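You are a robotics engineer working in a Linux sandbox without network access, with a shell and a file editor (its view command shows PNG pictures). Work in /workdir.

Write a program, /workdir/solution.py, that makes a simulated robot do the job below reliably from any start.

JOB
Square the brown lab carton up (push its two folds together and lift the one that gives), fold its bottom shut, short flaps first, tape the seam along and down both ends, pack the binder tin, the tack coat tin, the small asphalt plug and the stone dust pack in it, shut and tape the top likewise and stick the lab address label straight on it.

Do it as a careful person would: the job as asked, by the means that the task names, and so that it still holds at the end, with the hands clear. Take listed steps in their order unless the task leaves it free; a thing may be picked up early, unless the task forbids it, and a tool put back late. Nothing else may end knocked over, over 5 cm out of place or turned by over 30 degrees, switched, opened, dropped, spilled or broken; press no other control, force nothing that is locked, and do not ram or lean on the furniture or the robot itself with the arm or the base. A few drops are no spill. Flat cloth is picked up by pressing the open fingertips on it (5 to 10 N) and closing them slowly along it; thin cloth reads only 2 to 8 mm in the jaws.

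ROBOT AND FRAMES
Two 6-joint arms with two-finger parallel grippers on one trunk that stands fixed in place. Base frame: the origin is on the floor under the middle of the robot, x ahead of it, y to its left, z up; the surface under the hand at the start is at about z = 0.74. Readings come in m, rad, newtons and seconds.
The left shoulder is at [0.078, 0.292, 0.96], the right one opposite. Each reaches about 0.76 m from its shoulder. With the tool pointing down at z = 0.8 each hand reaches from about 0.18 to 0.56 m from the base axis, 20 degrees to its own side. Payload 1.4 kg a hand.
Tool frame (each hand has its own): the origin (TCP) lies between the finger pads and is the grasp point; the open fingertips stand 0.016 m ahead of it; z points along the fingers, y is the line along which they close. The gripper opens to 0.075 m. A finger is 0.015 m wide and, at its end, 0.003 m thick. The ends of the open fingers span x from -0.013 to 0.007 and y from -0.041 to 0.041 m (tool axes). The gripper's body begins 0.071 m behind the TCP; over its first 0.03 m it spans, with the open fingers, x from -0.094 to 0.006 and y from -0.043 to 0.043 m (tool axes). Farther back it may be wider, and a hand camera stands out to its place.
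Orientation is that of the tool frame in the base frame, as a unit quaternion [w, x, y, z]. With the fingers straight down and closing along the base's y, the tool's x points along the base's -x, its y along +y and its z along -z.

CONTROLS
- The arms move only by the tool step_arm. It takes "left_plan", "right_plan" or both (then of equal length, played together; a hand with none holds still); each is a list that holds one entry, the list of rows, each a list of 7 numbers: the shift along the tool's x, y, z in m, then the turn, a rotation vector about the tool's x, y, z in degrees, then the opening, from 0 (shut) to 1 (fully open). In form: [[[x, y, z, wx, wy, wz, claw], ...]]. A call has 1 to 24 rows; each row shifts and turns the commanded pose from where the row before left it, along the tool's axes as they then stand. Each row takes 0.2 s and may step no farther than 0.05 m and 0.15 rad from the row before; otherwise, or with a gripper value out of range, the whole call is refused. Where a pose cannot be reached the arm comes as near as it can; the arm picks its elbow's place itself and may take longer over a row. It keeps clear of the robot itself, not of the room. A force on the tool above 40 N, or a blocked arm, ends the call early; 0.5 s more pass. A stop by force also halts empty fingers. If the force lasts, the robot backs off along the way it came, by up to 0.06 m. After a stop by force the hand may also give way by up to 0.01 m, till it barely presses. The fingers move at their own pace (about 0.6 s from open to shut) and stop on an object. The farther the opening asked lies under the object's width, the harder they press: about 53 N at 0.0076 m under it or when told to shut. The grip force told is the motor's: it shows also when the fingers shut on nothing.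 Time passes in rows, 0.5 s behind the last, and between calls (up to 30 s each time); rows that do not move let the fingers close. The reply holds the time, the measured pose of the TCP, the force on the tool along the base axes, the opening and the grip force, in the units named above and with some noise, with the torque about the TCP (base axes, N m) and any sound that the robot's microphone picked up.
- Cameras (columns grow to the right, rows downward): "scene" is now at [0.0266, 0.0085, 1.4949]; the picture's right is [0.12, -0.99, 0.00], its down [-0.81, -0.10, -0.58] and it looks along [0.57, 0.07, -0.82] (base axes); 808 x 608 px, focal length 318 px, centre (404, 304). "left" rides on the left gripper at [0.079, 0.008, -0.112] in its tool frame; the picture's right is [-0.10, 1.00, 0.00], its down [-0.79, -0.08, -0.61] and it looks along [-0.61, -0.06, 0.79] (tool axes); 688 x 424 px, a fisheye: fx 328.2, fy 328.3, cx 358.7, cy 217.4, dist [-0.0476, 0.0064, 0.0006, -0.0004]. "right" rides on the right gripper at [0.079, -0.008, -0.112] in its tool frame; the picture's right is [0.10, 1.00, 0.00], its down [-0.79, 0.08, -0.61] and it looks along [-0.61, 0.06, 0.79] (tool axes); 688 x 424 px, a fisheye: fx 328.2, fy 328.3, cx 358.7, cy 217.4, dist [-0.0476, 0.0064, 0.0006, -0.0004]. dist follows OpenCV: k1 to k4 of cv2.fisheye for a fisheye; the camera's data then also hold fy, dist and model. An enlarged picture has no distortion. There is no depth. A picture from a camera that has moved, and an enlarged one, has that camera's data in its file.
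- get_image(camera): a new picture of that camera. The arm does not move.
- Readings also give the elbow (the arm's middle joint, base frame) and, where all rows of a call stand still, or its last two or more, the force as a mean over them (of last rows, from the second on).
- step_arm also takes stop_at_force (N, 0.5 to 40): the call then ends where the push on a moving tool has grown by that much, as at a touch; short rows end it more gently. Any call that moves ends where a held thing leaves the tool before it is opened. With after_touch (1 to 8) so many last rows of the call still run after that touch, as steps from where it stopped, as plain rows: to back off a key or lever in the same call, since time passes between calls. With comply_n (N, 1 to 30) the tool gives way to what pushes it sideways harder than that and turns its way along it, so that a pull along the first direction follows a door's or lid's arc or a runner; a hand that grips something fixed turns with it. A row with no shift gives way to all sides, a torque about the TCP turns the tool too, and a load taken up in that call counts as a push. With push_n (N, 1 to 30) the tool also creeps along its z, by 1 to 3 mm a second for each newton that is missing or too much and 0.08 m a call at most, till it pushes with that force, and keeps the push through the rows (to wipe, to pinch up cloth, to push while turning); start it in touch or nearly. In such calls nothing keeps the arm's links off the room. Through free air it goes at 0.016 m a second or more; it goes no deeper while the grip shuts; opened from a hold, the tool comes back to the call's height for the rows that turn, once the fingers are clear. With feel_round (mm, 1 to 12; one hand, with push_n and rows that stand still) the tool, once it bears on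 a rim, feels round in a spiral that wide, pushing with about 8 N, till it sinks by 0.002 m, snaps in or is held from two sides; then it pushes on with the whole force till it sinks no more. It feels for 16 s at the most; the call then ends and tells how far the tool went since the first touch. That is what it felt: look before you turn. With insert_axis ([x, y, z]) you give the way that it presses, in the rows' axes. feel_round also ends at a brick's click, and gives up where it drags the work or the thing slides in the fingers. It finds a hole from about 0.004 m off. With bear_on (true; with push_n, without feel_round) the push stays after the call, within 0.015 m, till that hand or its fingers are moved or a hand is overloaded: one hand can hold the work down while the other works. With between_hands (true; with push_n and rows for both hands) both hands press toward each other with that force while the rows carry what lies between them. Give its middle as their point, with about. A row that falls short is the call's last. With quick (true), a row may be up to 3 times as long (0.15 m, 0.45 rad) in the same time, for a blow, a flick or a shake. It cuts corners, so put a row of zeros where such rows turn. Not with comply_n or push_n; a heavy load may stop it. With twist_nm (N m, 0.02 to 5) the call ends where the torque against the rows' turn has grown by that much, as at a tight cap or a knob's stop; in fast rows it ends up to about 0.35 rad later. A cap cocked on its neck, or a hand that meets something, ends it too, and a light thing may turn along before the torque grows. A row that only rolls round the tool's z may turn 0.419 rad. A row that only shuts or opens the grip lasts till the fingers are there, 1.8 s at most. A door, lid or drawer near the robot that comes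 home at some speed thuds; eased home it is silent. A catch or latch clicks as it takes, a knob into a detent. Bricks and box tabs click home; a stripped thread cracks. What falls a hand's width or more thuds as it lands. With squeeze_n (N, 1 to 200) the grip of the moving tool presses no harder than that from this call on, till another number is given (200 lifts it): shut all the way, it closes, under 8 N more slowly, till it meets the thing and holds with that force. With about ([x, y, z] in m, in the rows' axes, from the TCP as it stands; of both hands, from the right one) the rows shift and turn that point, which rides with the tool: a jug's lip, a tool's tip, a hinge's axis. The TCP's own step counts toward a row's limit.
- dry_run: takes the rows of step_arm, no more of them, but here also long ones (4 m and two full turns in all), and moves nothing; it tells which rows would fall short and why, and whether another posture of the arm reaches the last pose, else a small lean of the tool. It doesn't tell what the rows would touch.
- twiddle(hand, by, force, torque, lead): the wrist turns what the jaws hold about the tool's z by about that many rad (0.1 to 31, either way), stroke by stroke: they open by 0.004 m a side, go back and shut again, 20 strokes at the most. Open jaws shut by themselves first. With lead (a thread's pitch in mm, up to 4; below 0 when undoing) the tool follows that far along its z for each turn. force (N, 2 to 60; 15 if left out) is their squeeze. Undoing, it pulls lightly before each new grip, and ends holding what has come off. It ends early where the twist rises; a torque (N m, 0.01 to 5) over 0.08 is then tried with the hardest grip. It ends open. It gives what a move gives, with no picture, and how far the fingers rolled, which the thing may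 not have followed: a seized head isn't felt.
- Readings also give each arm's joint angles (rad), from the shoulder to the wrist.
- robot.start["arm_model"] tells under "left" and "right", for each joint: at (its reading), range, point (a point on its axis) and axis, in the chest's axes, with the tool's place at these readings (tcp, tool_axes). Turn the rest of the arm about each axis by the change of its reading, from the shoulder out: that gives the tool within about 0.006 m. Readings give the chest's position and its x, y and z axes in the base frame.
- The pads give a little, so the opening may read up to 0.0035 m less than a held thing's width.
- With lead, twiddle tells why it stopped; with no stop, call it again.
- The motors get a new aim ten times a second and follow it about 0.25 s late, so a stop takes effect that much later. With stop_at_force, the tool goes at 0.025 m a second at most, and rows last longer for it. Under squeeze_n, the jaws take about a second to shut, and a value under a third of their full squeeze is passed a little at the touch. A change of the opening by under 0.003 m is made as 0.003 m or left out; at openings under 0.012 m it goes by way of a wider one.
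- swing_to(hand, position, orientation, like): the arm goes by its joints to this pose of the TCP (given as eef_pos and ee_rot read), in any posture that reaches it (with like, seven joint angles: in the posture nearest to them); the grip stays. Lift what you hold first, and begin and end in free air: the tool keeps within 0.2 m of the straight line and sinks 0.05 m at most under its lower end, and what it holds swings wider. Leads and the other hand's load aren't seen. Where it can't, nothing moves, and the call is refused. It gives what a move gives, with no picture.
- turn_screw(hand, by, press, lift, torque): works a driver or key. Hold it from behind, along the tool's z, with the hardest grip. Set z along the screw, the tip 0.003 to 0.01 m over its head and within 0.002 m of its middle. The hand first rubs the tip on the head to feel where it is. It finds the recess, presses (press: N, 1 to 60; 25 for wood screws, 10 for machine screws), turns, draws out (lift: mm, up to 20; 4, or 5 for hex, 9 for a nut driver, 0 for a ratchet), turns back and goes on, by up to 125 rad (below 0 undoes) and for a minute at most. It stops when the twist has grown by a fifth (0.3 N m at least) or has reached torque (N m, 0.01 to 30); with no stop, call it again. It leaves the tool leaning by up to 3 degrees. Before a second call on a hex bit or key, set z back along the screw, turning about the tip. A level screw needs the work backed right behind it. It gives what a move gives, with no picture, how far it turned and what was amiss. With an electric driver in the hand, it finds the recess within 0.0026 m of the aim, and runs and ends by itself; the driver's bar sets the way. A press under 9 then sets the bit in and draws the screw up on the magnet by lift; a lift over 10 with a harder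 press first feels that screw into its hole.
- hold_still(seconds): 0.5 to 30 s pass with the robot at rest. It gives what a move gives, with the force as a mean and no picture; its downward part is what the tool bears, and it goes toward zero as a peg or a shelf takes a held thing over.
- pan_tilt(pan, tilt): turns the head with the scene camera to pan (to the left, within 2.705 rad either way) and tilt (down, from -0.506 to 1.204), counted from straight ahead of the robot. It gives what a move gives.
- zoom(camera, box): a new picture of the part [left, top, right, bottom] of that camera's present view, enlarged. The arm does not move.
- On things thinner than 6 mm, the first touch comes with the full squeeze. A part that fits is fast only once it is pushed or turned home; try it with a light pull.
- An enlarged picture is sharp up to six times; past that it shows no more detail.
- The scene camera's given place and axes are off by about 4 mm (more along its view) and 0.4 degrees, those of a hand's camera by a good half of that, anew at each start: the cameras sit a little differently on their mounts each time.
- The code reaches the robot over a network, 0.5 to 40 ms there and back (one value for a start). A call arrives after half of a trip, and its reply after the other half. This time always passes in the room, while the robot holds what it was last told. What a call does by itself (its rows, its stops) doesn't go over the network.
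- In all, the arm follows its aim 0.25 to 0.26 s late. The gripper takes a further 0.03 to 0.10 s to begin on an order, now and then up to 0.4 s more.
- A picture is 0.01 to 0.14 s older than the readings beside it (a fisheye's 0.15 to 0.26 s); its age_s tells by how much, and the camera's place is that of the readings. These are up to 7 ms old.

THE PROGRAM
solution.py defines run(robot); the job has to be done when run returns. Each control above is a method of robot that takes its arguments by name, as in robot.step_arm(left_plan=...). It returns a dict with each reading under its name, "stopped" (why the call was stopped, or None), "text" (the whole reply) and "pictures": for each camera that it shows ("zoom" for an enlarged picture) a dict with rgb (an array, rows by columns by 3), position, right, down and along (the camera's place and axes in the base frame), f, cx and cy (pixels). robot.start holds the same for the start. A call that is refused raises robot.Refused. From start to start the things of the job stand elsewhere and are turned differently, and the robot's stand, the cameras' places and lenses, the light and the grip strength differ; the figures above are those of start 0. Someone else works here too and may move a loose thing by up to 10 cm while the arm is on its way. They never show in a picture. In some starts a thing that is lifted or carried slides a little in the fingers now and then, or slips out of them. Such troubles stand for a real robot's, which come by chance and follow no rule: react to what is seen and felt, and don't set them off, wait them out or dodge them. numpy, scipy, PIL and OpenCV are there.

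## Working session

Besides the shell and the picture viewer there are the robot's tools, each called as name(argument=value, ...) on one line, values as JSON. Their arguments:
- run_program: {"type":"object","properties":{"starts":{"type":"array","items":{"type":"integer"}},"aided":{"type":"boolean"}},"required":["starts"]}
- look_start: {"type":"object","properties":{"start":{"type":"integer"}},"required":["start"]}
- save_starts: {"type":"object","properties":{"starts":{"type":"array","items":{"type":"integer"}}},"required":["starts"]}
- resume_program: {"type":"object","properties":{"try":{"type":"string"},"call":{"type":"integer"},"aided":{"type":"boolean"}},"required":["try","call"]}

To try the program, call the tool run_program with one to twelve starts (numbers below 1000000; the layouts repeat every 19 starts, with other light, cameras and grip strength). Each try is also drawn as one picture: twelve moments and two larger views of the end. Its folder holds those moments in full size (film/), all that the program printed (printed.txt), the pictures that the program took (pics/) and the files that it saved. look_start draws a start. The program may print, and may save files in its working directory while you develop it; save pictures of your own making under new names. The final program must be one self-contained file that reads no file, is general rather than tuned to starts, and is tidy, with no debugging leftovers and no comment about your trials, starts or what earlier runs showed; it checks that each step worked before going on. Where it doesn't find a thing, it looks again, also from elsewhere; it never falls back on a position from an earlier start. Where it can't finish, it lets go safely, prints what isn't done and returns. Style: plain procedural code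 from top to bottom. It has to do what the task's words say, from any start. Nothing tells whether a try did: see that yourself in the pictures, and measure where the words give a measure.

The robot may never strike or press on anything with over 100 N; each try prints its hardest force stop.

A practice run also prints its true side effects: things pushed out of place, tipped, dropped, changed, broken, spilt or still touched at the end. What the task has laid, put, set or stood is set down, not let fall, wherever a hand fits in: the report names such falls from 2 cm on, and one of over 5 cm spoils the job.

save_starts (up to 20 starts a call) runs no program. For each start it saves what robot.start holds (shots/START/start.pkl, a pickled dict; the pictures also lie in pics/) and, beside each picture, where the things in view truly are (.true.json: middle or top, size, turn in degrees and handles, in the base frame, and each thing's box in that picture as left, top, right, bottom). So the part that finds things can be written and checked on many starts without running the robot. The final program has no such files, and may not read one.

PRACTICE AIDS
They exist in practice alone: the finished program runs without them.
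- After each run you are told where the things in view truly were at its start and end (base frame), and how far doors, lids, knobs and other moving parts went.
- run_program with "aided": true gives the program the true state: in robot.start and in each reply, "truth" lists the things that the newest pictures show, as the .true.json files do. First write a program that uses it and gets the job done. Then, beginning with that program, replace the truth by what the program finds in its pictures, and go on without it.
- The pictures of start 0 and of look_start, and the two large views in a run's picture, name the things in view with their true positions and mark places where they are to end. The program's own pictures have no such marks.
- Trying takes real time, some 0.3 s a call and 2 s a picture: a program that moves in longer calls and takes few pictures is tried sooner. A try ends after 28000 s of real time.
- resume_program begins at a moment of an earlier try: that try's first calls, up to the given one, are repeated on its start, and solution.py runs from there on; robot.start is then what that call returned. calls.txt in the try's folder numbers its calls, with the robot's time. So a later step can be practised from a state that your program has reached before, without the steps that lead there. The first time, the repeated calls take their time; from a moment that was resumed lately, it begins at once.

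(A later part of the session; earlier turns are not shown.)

```bash
cd /workdir; cat src/50_calibrate.py src/60_handling.py
```

```text
# ---------------------------------------------------------------- calibration

# how far off the scene camera, an arm with its camera, and the sheet's first fit may be
SCENE_SPREAD = np.array([0.005] * 3 + [0.007] * 3)
ARM_SPREAD = np.array([0.015, 0.015, 0.015, 0.06, 0.03, 0.06, 0.015, 0.008, 0.005] + [0.002] * 3 + [0.004] * 3)
SHEET_SPREAD = np.array([0.03, 0.03, 3.0, 0.3])
PRINT_STEP = 0.001


def brightness(picture):
    return picture.rgb.astype(np.float32).mean(-1)


def sheet_edges(picture, sheet):
    """Lines of sight, in the camera's axes, to the sheet's edges; each with the edge's axis and side."""
    light, offsets = brightness(picture), np.arange(-40, 41) * 0.0005
    sights, sides = [], []
    for axis, sense in product((1, 2), (-1, 1)):
        out, along = sense * sheet.R[:, axis], sheet.half[3 - axis] * sheet.R[:, 3 - axis]
        rim = sheet.centre + sheet.half[axis] * out + np.linspace(-0.9, 0.9, 12)[:, None] * along
        for point, profile in zip(rim, sample(picture, light, rim[:, None] + offsets[:, None] * out)):
            step = np.convolve(profile, np.r_[-np.ones(8), 0, np.ones(8)], "valid")
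            k = step.argmax()
            if 0 < k < len(step) - 1 and profile.min() > 0:
                a, b, c = step[k - 1:k + 2]
                edge = point + (offsets[k + 8] + 0.0005 * (a - c) / (2 * (a + c - 2 * b) - 1e-9)) * out
                sights.append(picture.R.T @ (edge - picture.position))
                sides.append((axis, sense))
    return np.array(sights), np.array(sides)


def print_marks(picture, sheet, margin):
    """Features of the print, found in a square view of the sheet: their places on it and their looks."""
    across, up = (np.arange(-h - margin, h + margin, PRINT_STEP) for h in sheet.half[1:])
    flat = sample(picture, brightness(picture), sheet.centre + up[:, None, None] * sheet.R[:, 2] + across[:, None] * sheet.R[:, 1])
    keys, looks = cv2.SIFT_create(contrastThreshold=0.02).detectAndCompute(np.uint8(cv2.GaussianBlur(flat, (0, 0), 0.8)), None)
    return np.reshape([key.pt for key in keys], (-1, 2)) * PRINT_STEP + [across[0], up[0]], looks


def sightings(picture, sheet, known):
    """Which known features a hand's picture shows, and at which pixels."""
    places, looks = print_marks(picture, sheet, 0.06)
    matches = cv2.BFMatcher(crossCheck=True).match(known[1], looks) if len(places) else []
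    pairs = np.array([(a.queryIdx, a.trainIdx) for a in matches if apart(known[0][a.queryIdx], places[a.trainIdx]) < 0.08])
    if len(pairs) >= 20:
        fitting = cv2.findHomography(known[0][pairs[:, 0]], places[pairs[:, 1]], cv2.RANSAC, 0.0015)[1]
        pairs = pairs[fitting.ravel() > 0]
    if len(pairs) < 20:
        return None
    return pairs[:, 0], project(picture, sheet.centre + places[pairs[:, 1]] @ sheet.R[:, 1:].T)


def softened(misses):
    """Misses, a row each, with those far above 1 weighed down."""
    return (misses / (1 + (misses ** 2).sum(1, keepdims=True)) ** 0.35).ravel()


def solve_errors(reference, pictures):
    """The errors of the scene camera and of both arms that make all pictures agree on the instruction
    sheet, and the sheet's place. Also gives the cameras of the pictures that then fit."""
    spread = np.r_[SCENE_SPREAD, ARM_SPREAD, ARM_SPREAD, SHEET_SPREAD]
    poster = S.things["poster"]
    sheet = shape("poster", poster)[0]
    edges, sides = sheet_edges(reference, sheet)
    known = print_marks(reference, sheet, -0.003)
    sights = (sheet.centre + known[0] @ sheet.R[:, 1:].T - reference.position) @ reference.R
    seen = [(picture, *found) for picture in pictures if (found := sightings(picture, sheet, known))]

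    def unpack(numbers):
        n = numbers * spread
        return ({"scene": n[:6], "left": n[6:21], "right": n[21:36]},
                changed(poster, at=poster.at + n[36:38], yaw=poster.yaw + n[38], lean=POSTER_LEAN + n[39]))

    def misses(numbers):
        errors, fitted = unpack(numbers)
        head, plane = corrected(reference, errors), shape("poster", fitted)[0]
        points, rim = (meet(head, ways @ head.R.T, plane.centre, plane.R[:, 0]) for ways in (sights, edges))
        beyond = ((rim - plane.centre) @ plane.R)[np.arange(len(rim)), sides[:, 0]] * sides[:, 1] - plane.half[sides[:, 0]]
        return beyond, [project(corrected(picture, errors), points[found]) - pixels for picture, found, pixels in seen]

    def residuals(numbers, slack):
        beyond, images = misses(numbers)
        return np.concatenate([numbers, softened(beyond[:, None] / (0.0005 * slack)),
                               *(softened(miss / (3 * slack)) * 9 / len(miss) ** 0.5 for miss in images)])

    numbers = np.zeros(len(spread))
    for slack in (8, 1):
        numbers = least_squares(residuals, numbers, args=(slack,), max_nfev=15).x
    return (*unpack(numbers), [picture.camera for (picture, _, _), miss in zip(seen, misses(numbers)[1])
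                               if np.median(np.hypot(*miss.T)) < 4])


def viewpoints(hand, target, facing, near, far):
    """Poses with plenty of room from which a hand's camera sees a point from about a direction."""
    lens, sight = np.array([0.079, 0.008 * SIDE[hand], -0.112]), unit([-0.45, -0.05 * SIDE[hand], 0.89])
    chance, world = np.random.default_rng(0), obstacles()
    for _ in range(1500):
        away = unit(facing + 0.6 * chance.normal(size=3))
        R = axes(unit(cross(away, chance.normal(size=3))), -away) @ axes(unit(cross(sight, Y)), sight).T
        pose = target + chance.uniform(near, far) * away - R @ lens, R
        if away @ facing > 0.6 and room(hand, pose, world) > 0.045:
            yield pose


def varied(hand, poses, count):
    """Some of the poses, as unlike each other as can be, ordered for short ways."""
    angles = np.array([inverse(hand, pose) for pose in poses])
    unlike = np.linalg.norm(angles[:, None] - angles, axis=-1)
    chosen = [int(angles[:, 5].argmin())]
    while len(chosen) < count:
        chosen.append(int(unlike[chosen].min(0).argmax()))
    order = chosen[:1]
    for _ in chosen[1:]:
        order.append(min((k for k in chosen if k not in order), key=lambda k: unlike[order[-1], k], default=order[-1]))
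    return [poses[k] for k in order]


def calibrate():
    """The hands truly lie some degrees off their readings. Both look at the instruction sheet from
    many postures, and the errors are fitted that bring them in line with the scene camera."""
    sheet = shape("poster", S.things["poster"])[0]
    reference, pictures, stops = close_up(sheet.centre, 0.205), [], {}
    for hand, side in SIDE.items():
        poses = [pose for pose in viewpoints(hand, sheet.centre, unit(0.5 * side * Y - sheet.R[:, 0]), 0.25, 0.45)
                 if (arm_cloud(hand, pose)[0][:, 1] * side).min() > 0.04]
        stops[hand] = varied(hand, poses, 10)
    for left, right in zip(*stops.values()):
        travel({"left": left, "right": right})
        wait(0.5)
        pictures += [photo(hand) for hand in SIDE]
    park()
    errors, poster, fitting = solve_errors(reference, pictures)
    if min(fitting.count(hand) for hand in SIDE) < 6:
        raise Trouble("the hands' cameras did not see the instruction sheet well enough")
    S.error, S.things["poster"], S.overview = errors, poster, corrected(S.overview, errors)
    for hand in SIDE:
        S.aim[hand] = true_pose(hand, inverse(hand, S.sent[hand]), errors[hand])


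# ---------------------------------------------------------------- taking and putting down

HOVER = 0.07


def carried(grasp, thing, target):
    """The hand's pose when the thing that it grasps has got to a target."""
    turn = rot(Z, target.yaw - thing.yaw)
    return level(target.at, 0) + turn @ (grasp[0] - level(thing.at, 0)), turn @ grasp[1]


def access(hand, pose, world, opening):
    """The room at a pose and above it."""
    return (room(hand, moved(pose, height * Z), world, opening) for height in (0, HOVER))


def choose(options, measure, what, enough=0.012, least=0.0):
    option, free = roomiest(options, measure, enough)
    if free < least:
        raise Trouble(f"there is no room to {what}")
    return option


def spot(hand, name):
    """Check with the hand's camera that a thing is still in its place; gives that place more exactly."""
    known = S.things[name]
    seen = refine(name, photo(hand), known)
    if not seen or apart(seen.at, known.at) > 0.015:
        raise Trouble(f"the {name} is no longer where it was")
    return changed(seen, yaw=known.yaw + (seen.yaw - known.yaw + 90) % 180 - 90)


def fasten(hand, name, grasp, weight, centre):
    """From now on the thing goes with the hand."""
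    (p, R), thing = grasp, S.things.pop(name)
    S.held[hand] = SimpleNamespace(name=name, thing=thing, grasp=grasp, width=width(hand), weight=weight,
                                   centre=R.T @ (centre - p), skin=(skin(shape(name, thing)) - p) @ R)


def check_load(hand):
    load = S.held[hand]
    if load and abs(width(hand) - load.width) > 0.006:
        S.held[hand], S.things[load.name] = None, changed(load.thing, at=pose(hand)[0][:2])
        raise Trouble(f"the {load.name} slipped out of the fingers")


def take(hand, name, grasp, opening, size, weight, squeeze):
    travel({hand: moved(grasp, HOVER * Z)}, opening)
    seen = spot(hand, name)
    grasp = carried(grasp, S.things[name], seen)
    note(name, seen)
    move({hand: [moved(grasp, 0.015 * Z)]}, 0.012)
    move({hand: [grasp]}, 0.005)
    settle({hand: grasp})
    grip(hand, 0.0, squeeze_n=squeeze)
    wait(0.8)
    if abs(width(hand) - size) > 0.006:
        grip(hand, opening)
        raise Trouble(f"the {name} was not gripped")
    fasten(hand, name, grasp, weight, level(seen.at, grasp[0][2]) + 0.01 * toward(seen.yaw) * (name == "gun"))
    S.held[hand].opening = opening
    move({hand: [moved(grasp, 0.04 * Z)]}, 0.006)
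    check_load(hand)


def put_down(hand, target):
    load = S.held[hand]
    goal = carried(load.grasp, load.thing, target)
    travel({hand: moved(goal, 0.04 * Z)})
    check_load(hand)
    move({hand: [moved(goal, 0.012 * Z)]})
    settle({hand: moved(goal, 0.012 * Z)}, 0.002)
    shift(hand, -0.013 * Z, 0.004)
    S.held[hand], S.things[load.name] = None, target
    play({hand: [S.aim[hand]] * 2})
    grip(hand, load.opening)
    shift(hand, HOVER * Z, 0.015)


def withdraw():
    """Back out of whatever the hands were doing, and put back what they hold."""
    for hand in SIDE:
        here, world = pose(hand), obstacles()
        if room(hand, here, world) < 0.02:
            ways = (0.07 * Z, -0.07 * here[1][:, 2], 0.05 * (Z + SIDE[hand] * Y), 0.06 * SIDE[hand] * Y)
            out, _ = roomiest([moved(here, way) for way in ways],
                              lambda end: (room(hand, between(here, end, s), world) / s for s in (0.3, 0.6, 1)), 0.02)
            move({hand: [here, out]})
    for hand, load in S.held.items():
        if load and load.name != "label":
            check_load(hand)
            park(OTHER[hand])
            put_down(hand, load.thing)
    park()


# ---------------------------------------------------------------- the tape gun's places

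GUN_OPENING = 0.05
TAPING_GRIP = np.array([-0.055, -0.018, 0.003])


def moving_grasps(gun):
    """By the handle, with the camera toward its end."""
    return [(level(gun.at, GUN_Z) + rot(Z, gun.yaw) @ [along, -0.018, 0.003], tool(gun.yaw, pitch))
            for pitch, along in product((0, 12, -12), (-0.075, -0.06))]


def taping_grasp(gun):
    """By the handle, with the camera toward the roller."""
    return level(gun.at, GUN_Z) + rot(Z, gun.yaw) @ TAPING_GRIP, tool(gun.yaw - 180)


def take_gun(grasp):
    take("right", "gun", grasp, GUN_OPENING, 0.022, 4.9, 200)


def move_gun(targets, for_taping):
    """Carry the gun to the first of some places that has room."""
    gun, here = S.things["gun"], obstacles()

    def measures(option):
        target, grasp = option
        yield from access("right", grasp, here, GUN_OPENING)
        yield spacing("gun", target) - 0.02 * for_taping
        there = obstacles(gun=target)
        yield from access("right", carried(grasp, gun, target), there, GUN_OPENING)
        if for_taping:
            yield from access("right", taping_grasp(target), there, GUN_OPENING)

    grasps = sorted(moving_grasps(gun), key=lambda grasp: -min(0.012, *access("right", grasp, here, GUN_OPENING)))
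    enough = min(0.012, *access("right", grasps[0], here, GUN_OPENING)) - 0.002
    target, grasp = choose(product(targets, grasps[:3]), measures, "put the gun down", enough)
    take_gun(grasp)
    if S.gun_home is None:
        S.gun_home = S.held["right"].thing
    put_down("right", target)
    if apart(locate("gun").at, target.at) > 0.025:
        raise Trouble("the gun is not where it was put")


def stage_gun():
    """Out of the carton's way, and turned so that it can be taken for taping."""
    locate("gun")
    front, _, right, _ = S.table
    stages = [SimpleNamespace(at=(base("right") + reach * toward(azimuth))[:2], yaw=azimuth + turn)
              for reach, azimuth, turn in product((0.3, 0.34, 0.38, 0.42), range(-75, 0, 8), (95, 80, 110))]
    hubs = [(stage, stage.at + (rot(Z, stage.yaw) @ GUN_HUB)[:2]) for stage in stages]
    move_gun([stage for stage, (x, y) in sorted(hubs, key=lambda pair: max(pair[1][1], -0.58))
              if x > front + 0.075 and y > right + 0.075], True)


def return_gun():
    locate("gun")
    move_gun([changed(S.gun_home, at=S.gun_home.at + (dx, dy)) for dx, dy in product((0, 0.02, -0.02), (0, -0.02, 0.02))], False)
```

```bash
cd /workdir; cat src/65_squaring.py src/70_turning.py
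```

```text
# ---------------------------------------------------------------- squaring the carton

def frame(carton=None):
    carton = carton or S.things["carton"]
    return carton_centre(carton), toward(carton.yaw), toward(carton.yaw + 90)


def fold_poses(carton, back=0.0):
    """Shut fingertips at the two folds of the lying carton, which is how it is pushed open."""
    centre, u, v = frame(carton)
    corner = (LONG / 2 + BOARD + SHORT / 2 * cos(carton.fold) + back) * u
    lean = 40 + 20 * ramp(carton.fold, 30, 80)
    upright = tool(carton.yaw + 90)
    return {"left": tip_at(level(centre - corner, TABLE + 0.006), rot(v, -lean) @ upright, -0.003 * Y),
            "right": tip_at(level(centre + corner, TABLE + 0.005 + SHORT * sin(carton.fold)), rot(v, 30) @ upright, 0.003 * Y)}


def drag_flat_carton():
    """Slide the flat carton, with a fingertip of each hand on it, to where both folds can be reached."""
    def measures(place):
        yield spacing("carton", place)
        world = obstacles(["carton", "table"])
        yield from (room(hand, pose, world, 0) for hand, pose in fold_poses(place, 0.02).items())

    for _ in range(4):
        survey()
        carton = see_carton()
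        front = max(0.31, S.table[0] + 0.11)
        place = choose([changed(carton, at=np.array([front + dx, y]), yaw=-90.0) for dx, y in
                        product((0, 0.02, -0.015), (-0.1, -0.12, -0.08, -0.14, -0.06, -0.04))], measures, "open the carton", 0.02)
        if apart(carton.at, place.at) < 0.015 and abs(carton.yaw - place.yaw) < 4:
            return
        ways = [[changed(carton, at=carton.at + (place.at - carton.at) * s ** np.array([a, b]), yaw=carton.yaw + (place.yaw - carton.yaw) * s ** c)
                 for s in np.linspace(0, 1, 9)] for a, b, c in product((1, 0.5, 2), repeat=3)]
        way, _ = roomiest(ways, lambda way: (spacing("carton", stop) for stop in way[1:]), min(0.012, spacing("carton", carton)))

        def tips(stop, height):
            return {hand: tip_at(level(stop.at, TABLE + height) - 0.11 * side * toward(stop.yaw),
                                 tool(stop.yaw + 90 - 25 * side, 20 * ramp(stop.at[0], 0.3, 0.45)))
                    for hand, side in SIDE.items()}

        travel(tips(carton, 0.05), 0.0)
        if apart(see_carton().at, carton.at) > 0.02:
            continue
        move(together(tips(carton, 0.03), tips(carton, 0.002)), 0.005)
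        move(together(*(tips(stop, 0.002) for stop in way)))
        move(together(tips(note("carton", place), 0.06)), 0.015)
    raise Trouble("the flat carton would not slide")


def break_folds(carton):
    """Push the two folds of the flat carton together and lift the right one until it gives."""
    _, u, _ = frame(carton)
    outside = fold_poses(carton, 0.015)
    travel({hand: moved(pose, 0.04 * Z) for hand, pose in outside.items()}, 0.0)
    if apart(see_carton().at, carton.at) > 0.01:
        raise Trouble("the carton has been moved")
    move(together({hand: moved(pose, 0.015 * Z) for hand, pose in outside.items()}))
    heights = {}
    for hand, lift in (("left", 0.001), ("right", 0.007)):
        heights[hand] = touch_down(hand, 0.035)[2] + lift
        shift(hand, 0.008 * Z)
    settle({hand: moved(pose, (heights[hand] - tip_of(pose)[2]) * Z) for hand, pose in outside.items()})
    for _ in range(6):
        move({hand: [moved(S.aim[hand], 0.0045 * side * u + 0.7 * (heights[hand] - tip(hand)[2]) * Z)] for hand, side in SIDE.items()})
    held = {hand: (tip(hand) - 0.016 * outside[hand][1][:, 2], outside[hand][1]) for hand in SIDE}
    span = np.linalg.norm(tip("right") - tip("left"))
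    if abs(span - LONG - SHORT - 0.008) > 0.012:
        raise Trouble("the fingertips missed the carton's folds")
    for force, lift in ((4, 0), (8, 0), (10, 0.015), (10, 0.035), (14, 0.035), (17, 0.035), (20, 0.035), (23, 0.035)):
        poses = {"left": held["left"], "right": moved(held["right"], lift * Z)}
        press_between(poses, force)
        if np.linalg.norm(tip("right") - tip("left")) < span - 0.006:
            return held
    raise Trouble("the carton's folds did not give")


def press_between(poses, force):
    way = unit(tip_of(poses["right"]) - tip_of(poses["left"]))
    move({hand: [pushing(hand, poses[hand], SIDE[hand] * force * way - (hand == "left") * Z)] for hand in SIDE}, 0.008)


def bend_open(carton, start, errors):
    """Lead the upper fold on its arc well past square, so that the carton springs back to square."""
    centre, u, _ = frame(carton)

    def poses(fold, back=0.0):
        along = SHORT / 2 * (cos(fold) - cos(carton.fold)) + 0.06 * (ramp(fold, 30, 80) - ramp(carton.fold, 30, 80))
        nominal = fold_poses(changed(carton, at=centre + along * u, fold=fold), back)
        return {hand: moved(nominal[hand], errors[hand]) for hand in SIDE}

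    for fold in [*(a for a in (20, 30, 45, 60, 75, 90, 105, 115) if a > start), 124]:
        press_between(poses(fold), np.interp(fold, (45, 60, 75), (11, 7, 4)))
    wait(25)
    for fold in (112, 100, 88, 76):
        press_between(poses(fold), 0)
    move(together({hand: moved(pose, 0.02 * Z) for hand, pose in poses(76, 0.035).items()}))
    note("carton", changed(carton, at=(tip_of(poses(90)["left"]) + (LONG / 2 + BOARD) * u)[:2], fold=88.0))


def square_carton():
    for _ in range(4):
        survey()
        known = S.things["carton"]
        carton = see_carton(*(changed(known, fold=fold) for fold in (known.fold, 2.0, 60.0)), fold=True)
        if carton.fold > 85:
            return
        if carton.fold < 15:
            note("carton", changed(carton, fold=2.0))
            drag_flat_carton()
            carton = S.things["carton"]
            held, nominal = break_folds(carton), fold_poses(carton)
            bend_open(carton, 0, {hand: held[hand][0] - nominal[hand][0] for hand in SIDE})
        else:
            travel({hand: moved(pose, 0.015 * Z) for hand, pose in fold_poses(carton, 0.03).items()}, 0.0)
            move(together(fold_poses(carton, 0.004)), 0.005)
            bend_open(carton, carton.fold, dict.fromkeys(SIDE, np.zeros(3)))
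        park()
        wait(3)
    raise Trouble("the carton does not stay square")


# ---------------------------------------------------------------- carrying and turning the carton

TIP_EDGE = 0.007 * X  # the fingertips' edge on the camera's side
SHUT = (90, 90, 90, 90)


def quartered(carton):
    """The carton after a quarter turn that takes its near side up."""
    if carton.stance != "lying":
        return changed(carton, stance="lying", upper=carton.lower, lower=carton.upper)
    return changed(carton, stance="upright" if carton.lower == SHUT else "on flaps")


def clasp(hand, point, yaw, swing, lean, out=0.0, force=0.0):
    """Open fingertips on an end wall, level with a point in the carton; swing turns them about the seam."""
    inward = SIDE[hand] * toward(yaw)
    R = leaning(inward, sin(swing) * toward(yaw + 90) - cos(swing) * Z, lean)
    touch = point - inward * (LONG / 2 + BOARD + out)
    return pushing(hand, tip_at(touch, R, TIP_EDGE), force * inward, touch)


def flight(carton, target, turn, offset):
    """The carton's way just over the table: the point that the hands hold, the yaw and the turn so far."""
    centre, u, v = frame(carton)
    held = centre + offset[0] * v + offset[1] * Z
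    profile = (np.vstack([corners(a) for a in shape("carton", carton)]) - held) @ np.column_stack([v, Z])
    end = carton_centre(target) + (offset[0] * cos(turn) + offset[1] * sin(turn)) * toward(target.yaw + 90)
    stops = []
    for share in np.linspace(0, 1, 19 if turn else 5):
        depth = (profile @ [sin(turn * share), -cos(turn * share)]).max()
        stops.append((level(held + (end - held) * share, TABLE + depth),
                      carton.yaw + (target.yaw - carton.yaw) * share, turn * share))
    return stops


def carry_carton(targets, turn=0):
    """Between both hands to the first of some places that has room, with a quarter turn if asked."""
    carton, others, here = S.things["carton"], obstacles(["carton"]), obstacles()
    rise = (0.025 if turn else 0.012) * Z

    def measures(option):
        target, (offset, swing, lean) = option
        yield spacing("carton", target) - 0.005
        stops, there = flight(carton, target, turn, offset), obstacles(carton=target)
        for (point, yaw, done), world in ((stops[0], here), (stops[-1], there)):
            for hand in SIDE:
                yield room(hand, clasp(hand, point, yaw, swing - done, lean, 0.025), world, OPEN)
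                yield room(hand, clasp(hand, point, yaw, swing - done, lean), others, OPEN)
                yield 0.4 * freedom(hand, clasp(hand, point, yaw, swing - done, lean, 0, 12))
        yield from (room(hand, clasp(hand, point + rise, yaw, swing - done, lean), others, OPEN)
                    for point, yaw, done in stops[1::4] for hand in SIDE)

    if turn:
        offsets = [(0, 0.03), (0, 0.04), (0, 0.015)] if carton.stance == "lying" else [(0, 0), (0, 0.01)]
        offsets = [(-0.015, up) for _, up in offsets] if carton.lower == SHUT else offsets
        holds = list(product(offsets, (62, 54, 70, 46), (44, 50, 38)))
    else:
        holds = list(product([(0, 0.03 * (carton.stance == "upright"))], (15, 0, 30), (44, 60)))
    target, (offset, swing, lean) = choose(product(targets, holds), measures, "carry the carton")
    stops = flight(carton, target, turn, offset)

    def hands(stop, lift=0.0, out=0.0, force=0.0):
        return {hand: clasp(hand, stop[0] + lift * rise, stop[1], swing - stop[2], lean, out, force) for hand in SIDE}

    def check():
        ends = [pose(hand)[0] + pose(hand)[1] @ (0.016 * Z + TIP_EDGE) for hand in SIDE]
        if abs(np.linalg.norm(ends[0] - ends[1]) - LONG) > 0.025:
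            raise Trouble("the carton is not between the hands")

    travel(hands(stops[0], out=0.035), OPEN)
    move(together(hands(stops[0], out=0.01), hands(stops[0]), hands(stops[0], force=12)), 0.008)
    check()
    move(together(*(hands(stop, 1, force=12) for stop in stops)), 0.012)
    check()
    move(together(hands(stops[-1], force=12)), 0.005)
    note("carton", target)
    move(together(hands(stops[-1], force=6), hands(stops[-1]), hands(stops[-1], out=0.035)), 0.008)


def places(carton, x, y, spread=0.02):
    """Places for the carton round a wanted one, the nearest first."""
    steps = sorted(product((0, -1, 1, -2), (0, -1, 1, -2, 2)), key=lambda step: np.hypot(*step))
    return [changed(carton, at=np.array([x, y]) + spread * np.array(step), yaw=-90.0) for step in steps
            if x + spread * step[0] > S.table[0] + 0.095]


def work_places(carton):
    return places(carton, max(0.39, S.table[0] + 0.125), -0.12)


def bring_carton(targets, tolerance=0.025):
    """See to it that the carton stands square to the robot at one of some places."""
    for _ in range(3):
        survey()
        carton = see_carton()
        wanted = choose(targets(carton), lambda place: [spacing("carton", place)], "put the carton", 0.017)
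        if apart(carton.at, wanted.at) < tolerance and abs(carton.yaw - wanted.yaw) < 5:
            return carton
        carry_carton([place for place in targets(carton) if apart(place.at, wanted.at) < tolerance])
    raise Trouble("the carton does not stay where it is put")


def turn_carton(stance):
    for _ in range(4):
        survey()
        guesses = [S.things["carton"]]
        for _ in range(3):
            guesses.append(quartered(guesses[-1]))
        carton = see_carton(*guesses)
        if carton.stance == stance:
            return
        carry_carton(work_places(quartered(carton)), 90)
    raise Trouble("the carton does not stand")
```

```bash
cd /workdir; cat src/75_closing.py src/90_run.py; cat dev/harness.py dev/build.sh dev/t14.py dev/sub.py dev/log.py
```

```text
# ---------------------------------------------------------------- folding the flaps

def set_flaps(**angles):
    carton = S.things["carton"]
    note("carton", changed(carton, upper=tuple(angles.get(name, old) for name, old in zip(("left", "right", "near", "far"), carton.upper))))


def fold_short_flaps():
    """Both at once and far into the carton, so that they spring back to level."""
    centre, u, _ = frame()
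    hinges = {hand: centre - side * LONG / 2 * u + (WALL / 2 - BOARD) * Z for hand, side in SIDE.items()}

    def fingers(angle, force=0.0, off=0.0):
        poses = {}
        for hand, side in SIDE.items():
            along, out = cos(angle) * Z + sin(angle) * side * u, sin(angle) * Z - cos(angle) * side * u
            R = leaning(side * u, -Z, np.interp(angle, (0, 110, 150), (40, 60, 78))) @ rot(Z, 180)
            touch = hinges[hand] + np.interp(angle, (90, 150), (0.06, 0.048)) * along + (0.003 + off) * out
            poses[hand] = pushing(hand, tip_at(touch, R, TIP_EDGE), -force * out, touch)
        return poses

    travel(fingers(0, off=0.03), 0.0)
    move(together(*(fingers(angle, np.interp(angle, (30, 120), (0, 6))) for angle in (*range(0, 131, 10), 137))))
    wait(8)
    reached = [(tip(hand) - hinges[hand]) @ np.column_stack([Z, side * u]) for hand, side in SIDE.items()]
    move(together(*(fingers(angle) for angle in range(130, 59, -10))))
    move(together({hand: moved(pose, 0.05 * Z) for hand, pose in fingers(60).items()}), 0.015)
    if min(heading(way) % 360 for way in reached) < 135:
        raise Trouble("the short flaps did not go down far enough")
    set_flaps(left=90, right=90)


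def fold_long_flap(name):
    """The left hand bears on the flap's edge and rolls it down; it springs back half the way."""
    carton = see_carton()
    centre, u, v = frame()
    inward = v if name == "near" else -v
    hinge = centre + WALL / 2 * Z - (SHORT + BOARD) / 2 * inward + 0.015 * u
    pitch, bearing = (-6, [-0.02, 0.005, -0.013]) if name == "near" else (28, [0.01, 0.012, -0.028])
    R = rot(v, -50) @ tool(carton.yaw + 90, pitch)

    def finger(angle, force=0.0, up=0.0):
        touch, slant = hinge + FLAP * (cos(angle) * Z + sin(angle) * inward) + up * Z, min(8, 90 - angle)
        return pushing("left", tip_at(touch, R, bearing), force * (sin(slant) * inward - cos(slant) * Z), touch)

    travel({"left": finger(0, up=0.035)}, 0.0)
    move({"left": [finger(0), finger(0, 7)]}, 0.008)
    move({"left": [finger(angle, 9) for angle in np.linspace(0, 90, 13)[1:]]}, 0.007)
    move({"left": [finger(90, 13)]})
    wait(6)
    short = tip("left")[2] - tip_of(finger(90))[2]
    move({"left": [finger(90), *(finger(angle, up=0.012) for angle in (80, 70, 60, 50)), finger(40, up=0.04)]}, 0.015)
    if short > 0.03:
        set_flaps(left=60, right=60)
        raise Trouble(f"the {name} long flap did not go down")
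    set_flaps(**{name: 50})


def fold_flaps():
    bring_carton(work_places)
    if min(S.things["carton"].upper[:2]) < 90:
        fold_short_flaps()
    for k, name in ((2, "near"), (3, "far")):
        if S.things["carton"].upper[k] < 50:
            park()
            fold_long_flap(name)


# ---------------------------------------------------------------- taping

ROLLER_RADIUS = 0.013
ABOVE = forward("left", np.array([-0.55, -0.15, 1.35, 0.3, -0.2, 1.5]))  # clear of the gun's way


def gun_pose(point, yaw, lead, force=np.zeros(3)):
    """The right hand's aim for the roller to be at a point, the handle leading it leftward by an angle."""
    load = S.held["right"]
    roller = load.grasp[1].T @ (level(load.thing.at, GUN_Z) + rot(Z, load.thing.yaw) @ GUN_ROLLER - load.grasp[0])
    R = axes(sin(lead) * toward(yaw) - cos(lead) * Z, toward(yaw + 90))
    return pushing("right", (point - R @ roller, R), force, point)


def hold_long_flaps():
    """A left finger on each long flap keeps the seam shut. Gives the hand's pose without the push."""
    centre, u, _ = frame()
    rest = tip_at(centre + (WALL / 2 + BOARD) * Z - 0.06 * u, leaning(u, -Z, 55) @ rot(Z, 180))
    travel({"left": moved(rest, 0.075 * Z)}, OPEN)
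    for height, force in ((0.035, 0), (0.03, 10), (0.015, 14), (0, 16), (0, 20)):
        move({"left": [pushing("left", moved(rest, height * Z), -force * Z)]}, 0.008)
    if pose("left")[0][2] > rest[0][2] + 0.012:
        raise Trouble("the long flaps do not shut")
    return rest


def tape_seam():
    """Up the right wall, along the seam and down the left wall; then the tape is drawn over the blade."""
    locate("gun")
    bring_carton(work_places)
    take_gun(taping_grasp(S.things["gun"]))
    rest = hold_long_flaps()
    resting = S.things["carton"]
    carton = see_carton(changed(resting, upper=SHUT))
    note("carton", changed(carton, upper=resting.upper))
    centre, u, v = frame()
    top, wall = WALL / 2 + BOARD + ROLLER_RADIUS, LONG / 2 + BOARD + ROLLER_RADIUS

    def gun(along, height, lead, force=np.zeros(3)):
        return gun_pose(centre + along * u + height * Z - 0.002 * v, carton.yaw, lead, force)

    def roll(step, *stops):
        move({"right": list(stops)}, step, 0.05)
        check_load("right")

    world = obstacles(["carton"])
    lead = choose((85, 77, 68, 60), lambda lead: [room("right", gun(-wall - 0.02, top - 0.08, lead), world)], "tape the left wall")
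    travel({"right": gun(wall + 0.035, -0.005, -5)})
    S.heard = ""
    roll(0.006, gun(wall, -0.005, -5, -4 * u))
    roll(0.004, gun(wall, 0.035, -5, 0.5 * Z - 4 * u), gun(wall - 0.004, top + 0.003, -5, 0.5 * Z - 1.5 * u))
    roll(0.005, gun(0.118, top + 0.008, -5))
    roll(0.005, gun(0.118, top, -5, -8 * Z))
    roll(0.006, gun(0.02, top, -5, -9 * Z - u))
    if "rip" not in S.heard:
        raise Trouble("the tape did not stick to the carton")
    note("carton", carton)
    move({"left": [moved(rest, 0.01 * Z), moved(rest, 0.06 * Z - 0.05 * u)]}, 0.012)
    travel({"left": ABOVE}, 0.0)
    roll(0.008, gun(-0.04, top, 35, -8 * Z - u))
    roll(0.008, gun(-0.105, top, lead, -6 * Z))
    roll(0.004, gun(-0.15, top - 0.003, lead, -3.5 * Z))
    roll(0.004, gun(-0.157, top - 0.021, lead))
    point = centre + (WALL / 2 + BOARD) * Z - 0.04 * u + 0.03 * v
    brace = tip_at(point, tool(heading(point - base("left")), 25, 95, -15))
    travel({"left": moved(brace, 0.03 * Z)})
    move({"left": [brace, pushing("left", brace, -13 * Z - 3 * u)]}, 0.008)
    roll(0.004, gun(-0.152, top - 0.043, lead))
    roll(0.004, gun(0.003 - wall, top - 0.043, lead, 6 * u - 0.5 * Z))
    roll(0.004, gun(0.003 - wall, top - 0.071, lead, 6 * u - 0.5 * Z))
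    roll(0.006, gun(-0.165, top - 0.075, lead))
    move({"left": [moved(brace, 0.03 * Z)]})
    travel({"left": ABOVE})
    roll(0.012, gun(-0.175, 0.01, 35), gun(-0.17, 0.11, 22))
    roll(0.03, gun(0.1, 0.11, 0))
    if "snap" not in S.heard:
        raise Trouble("the tape was not cut")
    put_down("right", S.held["right"].thing)


# ---------------------------------------------------------------- the job

def begin(robot):
    vars(S).clear()
    S.robot, S.reply, S.heard, S.things, S.packed, S.gun_home = robot, robot.start, "", {}, {}, None
    S.error = {"scene": np.zeros(6), "left": np.zeros(15), "right": np.zeros(15)}
    S.grey = {camera: np.full(3, 140.0) for camera in S.error}
    S.held, S.claw, S.sent, S.aim, S.unsure = dict.fromkeys(SIDE), dict.fromkeys(SIDE, OPEN), {}, {}, set()
    take_stock()
    ask("pan_tilt", pan=0.0, tilt=1.05)


def attempt(step, *arguments):
    """Try a step until it works, four times at most."""
    for _ in range(4):
        try:
            step(*arguments)
            return True
        except (Trouble, S.robot.Refused) as trouble:
            print(f"{step.__name__}: {trouble}")
        for _ in range(3):
            try:
                withdraw()
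                break
            except (Trouble, S.robot.Refused) as trouble:
                print(f"withdraw: {trouble}")
    return False


STEPS = [("look at the table", look_round),
         ("calibrate the arms", calibrate),
         ("find the things", find_things),
         ("move the tape gun aside", stage_gun),
         ("square the carton up", square_carton),
         ("stand it bottom up", turn_carton, "on flaps"),
         ("fold its bottom shut", fold_flaps),
         ("tape its bottom", tape_seam),
         ("turn it over", turn_carton, "upright"),
         ("fold its top shut", fold_flaps),
         ("tape its top", tape_seam),
         ]


def run(robot):
    begin(robot)
    for number, (_, step, *arguments) in enumerate(STEPS):
        if not attempt(step, *arguments):
            print("Not done:", "; ".join(what for what, *_ in STEPS[number:]))
            return
    park()
import pickle as _pickle, time as _time, os as _os, sys as _sys, builtins as _b, traceback as _tb
np.set_printoptions(precision=3,suppress=True,linewidth=220)
_G=globals(); TRACE=_G.get('TRACE',()); RESUME=_G.get('RESUME'); LAST=_G.get('LAST',99); ONLY=_G.get('ONLY')
_N=[0]; _TRUTH={}
def print(*a,**k):
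    with open('log.txt','a') as f: _b.print('%d %.0f'%(_N[0],S.reply['time']),*a,**k,file=f)
_solve=solve_errors
def solve_errors(reference,pictures):
    _pickle.dump((reference,pictures,S.things,S.overview,S.table,_TRUTH),open('calib.pkl','wb'))
    r=_solve(reference,pictures); print('solved',len(r[2]),(r[0]['scene']*1000).round(1),*[(np.degrees(r[0][h][:6]).round(1),(r[0][h][6:]*1000).round(0)) for h in SIDE])
    return r
_ask=ask
def ask(control,**kw):
    r=_ask(control,**kw); _N[0]+=1
    for t in r.get('truth') or []: _TRUTH[t['name']]=dict(t,n=_N[0])
    h=[l for l in r['text'].split('\n') if l.startswith('heard')]
    if any('thud' in l for l in h): print('  !!',*h)
    if r.get('stopped') and 'stop_at_force' not in kw: print('  !! stopped',r['stopped'])
    return r
def _t(n,age=3):
    t=_TRUTH.get(n); return t if t and t['n']>=_N[0]-age else None
def _carton():
    g=lambda n:_t(('brown lab carton '+n).strip()); l,r,f,b=g('left wall'),g('right wall'),g(''),g('back wall'); s=''; c=yaw=None
    if l and r:
        l,r=np.array(l['centre']),np.array(r['centre']); c=(l+r)/2; yaw=heading(r-l)
    elif f and b: c=(np.array(f['centre'])+b['centre'])/2; yaw=f['yaw']
    elif f and (l or r):
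        w=l or r; yaw=f['yaw']; c=np.array(w['centre'])+(1 if l else -1)*0.127*toward(yaw)
    a=lambda n:'%.0f'%g(n)['now'] if g(n) else '-'
    s='wall %s bot %s top %s'%(a('left wall') if g('left wall') else a('right wall'),*[','.join(a(f'{n} {e} flap') for n in('left','right','back','front')) for e in('bottom','top')])
    return c,yaw,s
_NAME={'gun':'red tape gun','label':'lab address label','feeder':'label feeder'}
def _err(name,th):
    t=_t(_NAME.get(name,name))
    if not t or not th: return '%s %s'%(name,None if not th else th.at.round(3))
    return '%s err %s %s'%(name,((th.at-t['centre'][:2])*1000).round(1),'%.1f'%((th.yaw-t['yaw']-90*(name=='label')+90)%180-90) if name in('gun','label',PACK) else '')
_match=match; _M=[None]
def match(*a,**k):
    _M[0]=_match(*a,**k); return _M[0]
_see=see_carton
def see_carton(*a,**k):
    try: th=_see(*a,**k)
    except Trouble: print('  see_carton failed',_M[0],_carton()); raise
    c,yaw,s=_carton()
    print('  carton',th.stance,th.at.round(3),'%.1f fold %.1f'%(th.yaw,th.fold),'share %.2f'%_M[0].share,*(('err',((th.at-c[:2])*1000).round(1),'%.1f'%((th.yaw-yaw+90)%180-90)) if c is not None else ()),s); return th
_refine=refine
def refine(name,picture,guess):
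    th=_refine(name,picture,guess)
    if picture is not S.overview: print('  seen',picture.camera,_err(name,th),'share %.2f vis %.2f'%(_M[0].share,_M[0].visible))
    return th
_choose=choose
def brief(o):
    if isinstance(o,SimpleNamespace): return '(%.2f %.2f %.0f)'%(*o.at[:2],o.yaw)
    if isinstance(o,np.ndarray): return str(o.round(3)) if o.ndim==1 else 'z'+str(o[:,2].round(2))
    if isinstance(o,(tuple,list)): return '['+' '.join(map(brief,o))+']'
    return str(o)
def choose(options,measure,what,*a):
    o=_choose(options,measure,what,*a); print('  choose',what,brief(o),'%.0f'%(1000*min(measure(o)))); return o
_play=play
def play(paths,**k):
    r=_play(paths,**k); st=[f for f in _tb.extract_stack() if f.name in TRACE]
    if st and not any(f.name in('travel','park') for f in _tb.extract_stack()):
        ask('get_image',camera='scene'); c,yaw,s=_carton(); o=''
        for h in paths:
            p,R=pose(h); o+=' %s tip %s off %s F %s w %.3f'%(h[0],tip(h),((p-S.aim[h][0])*1000).round(0),np.round(S.reply[h+'_force']),width(h))
            if S.held[h] and (t:=_t(_NAME.get(S.held[h].name,S.held[h].name))): o+=' %s %s y%s t%s'%(S.held[h].name[:3],t['centre'],t['yaw'],t['tilt'])
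        print('   ',st[-1].name[:6],st[-1].lineno,o,'|',None if c is None else c.round(3),None if yaw is None else round(yaw,1),s,S.heard[-30:].replace('heard: ',''))
    return r
def _state(): return {k:v for k,v in vars(S).items() if k not in('robot','reply')}
def run(robot):
    first=0
    if RESUME:
        vars(S).update(_pickle.load(open('/workdir/runs/%s/ckpt%d.pkl'%RESUME,'rb'))); S.robot,S.reply=robot,robot.start; first=RESUME[1]; _N[0]=S.calls
        S.unsure=set(SIDE)
    else: begin(robot)
    steps=list(enumerate(STEPS))[first:LAST+1] if not ONLY else [(n,STEPS[n] if isinstance(n,int) else n) for n in ONLY if not isinstance(n,int) or n>=first]
    for k,(number,(what,step,*arguments)) in enumerate(steps):
        number=number if isinstance(number,int) else 50+k
        S.calls=_N[0]; _pickle.dump(_state(),open('ckpt%d.pkl'%number,'wb')); print('== step',number,what,'cpu %.0f'%_time.process_time())
        try: ok=attempt(_G[step.__name__] if not isinstance(step,str) else _G[step],*arguments)
        except Exception: print(_tb.format_exc()); _b.print('CRASH in',what); return
        if not ok: print('FAILED',what); _b.print('FAILED',what); return
    S.calls=_N[0]; _pickle.dump(_state(),open('ckpt%d.pkl'%(number+1),'wb')); print('== end')
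    park(); ask('get_image',camera='scene'); print(_carton())
#!/bin/bash
# build.sh        -> self-contained solution.py
# build.sh dev X  -> the same with dev/harness.py appended (X = python lines to add)
cd /workdir; cat src/[0-9]*.py > solution.py
if [ "$1" = dev ]; then { echo; echo "$2"; cat dev/harness.py; } >> solution.py; fi
python3 -m py_compile solution.py && wc -l solution.py
exec(open('/workdir/dev/t13.py').read().split("if __name__")[0])
for d in sys.argv[1:]:
    ref,pics,T=get(d); t0=time.time(); errors,poster,good=solve_errors(ref,pics); l=T['leaflet']
    print(d,len(good),'%.1fs'%(time.time()-t0),((shape('poster',poster)[0].centre-l['centre'])@rot(Z,l['yaw']+90)*1000).round(1),round(poster.yaw-l['yaw']-90,2),round(poster.lean,2),errors['scene']*1000)
    for h in SIDE: print('  ',np.degrees(errors[h][:6]).round(2),(errors[h][6:]*1000).round(1))
    S.error=errors; sheet=shape('poster',poster)[0]; ref2=corrected(ref,errors); known=print_marks(ref2,sheet,-0.003); out=[]
    for pic in pics:
        pic=corrected(pic,errors); f=sightings(pic,sheet,known)
        if f: out.append(np.median(np.hypot(*(f[1]-project(pic,sheet.centre+known[0][f[0]]@sheet.R[:,1:].T)).T)))
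    print('  ',np.round(out,1))
def sub(f,a,b,n=1):
    import glob
    f=glob.glob('/workdir/src/%s*'%f)[0] if f[0].isdigit() else '/workdir/'+f
    s=open(f).read(); assert s.count(a)==n,(f,a,s.count(a)); open(f,'w').write(s.replace(a,b))
import sys,re
f=sys.argv[1]; a=int(sys.argv[2]) if len(sys.argv)>2 else 0; b=int(sys.argv[3]) if len(sys.argv)>3 else 10**9; skip=sys.argv[4] if len(sys.argv)>4 else 'zzzz'
for l in open('/workdir/runs/%s/log.txt'%f):
    m=re.match(r'(\d+) ',l)
    if m and not a<=int(m.group(1))<=b or re.search(skip,l): continue
    l=re.sub(r'\[ +','[',re.sub(r' +',' ',l.rstrip())); l=re.sub(r'(?<![\d])0\.(\d)',r'.\1',l); l=re.sub(r'\.(?=[ \]])','',l); l=l.replace(' ]',']').replace(' w .000','').replace(' tip ',' ')
    print(l[:250])
```

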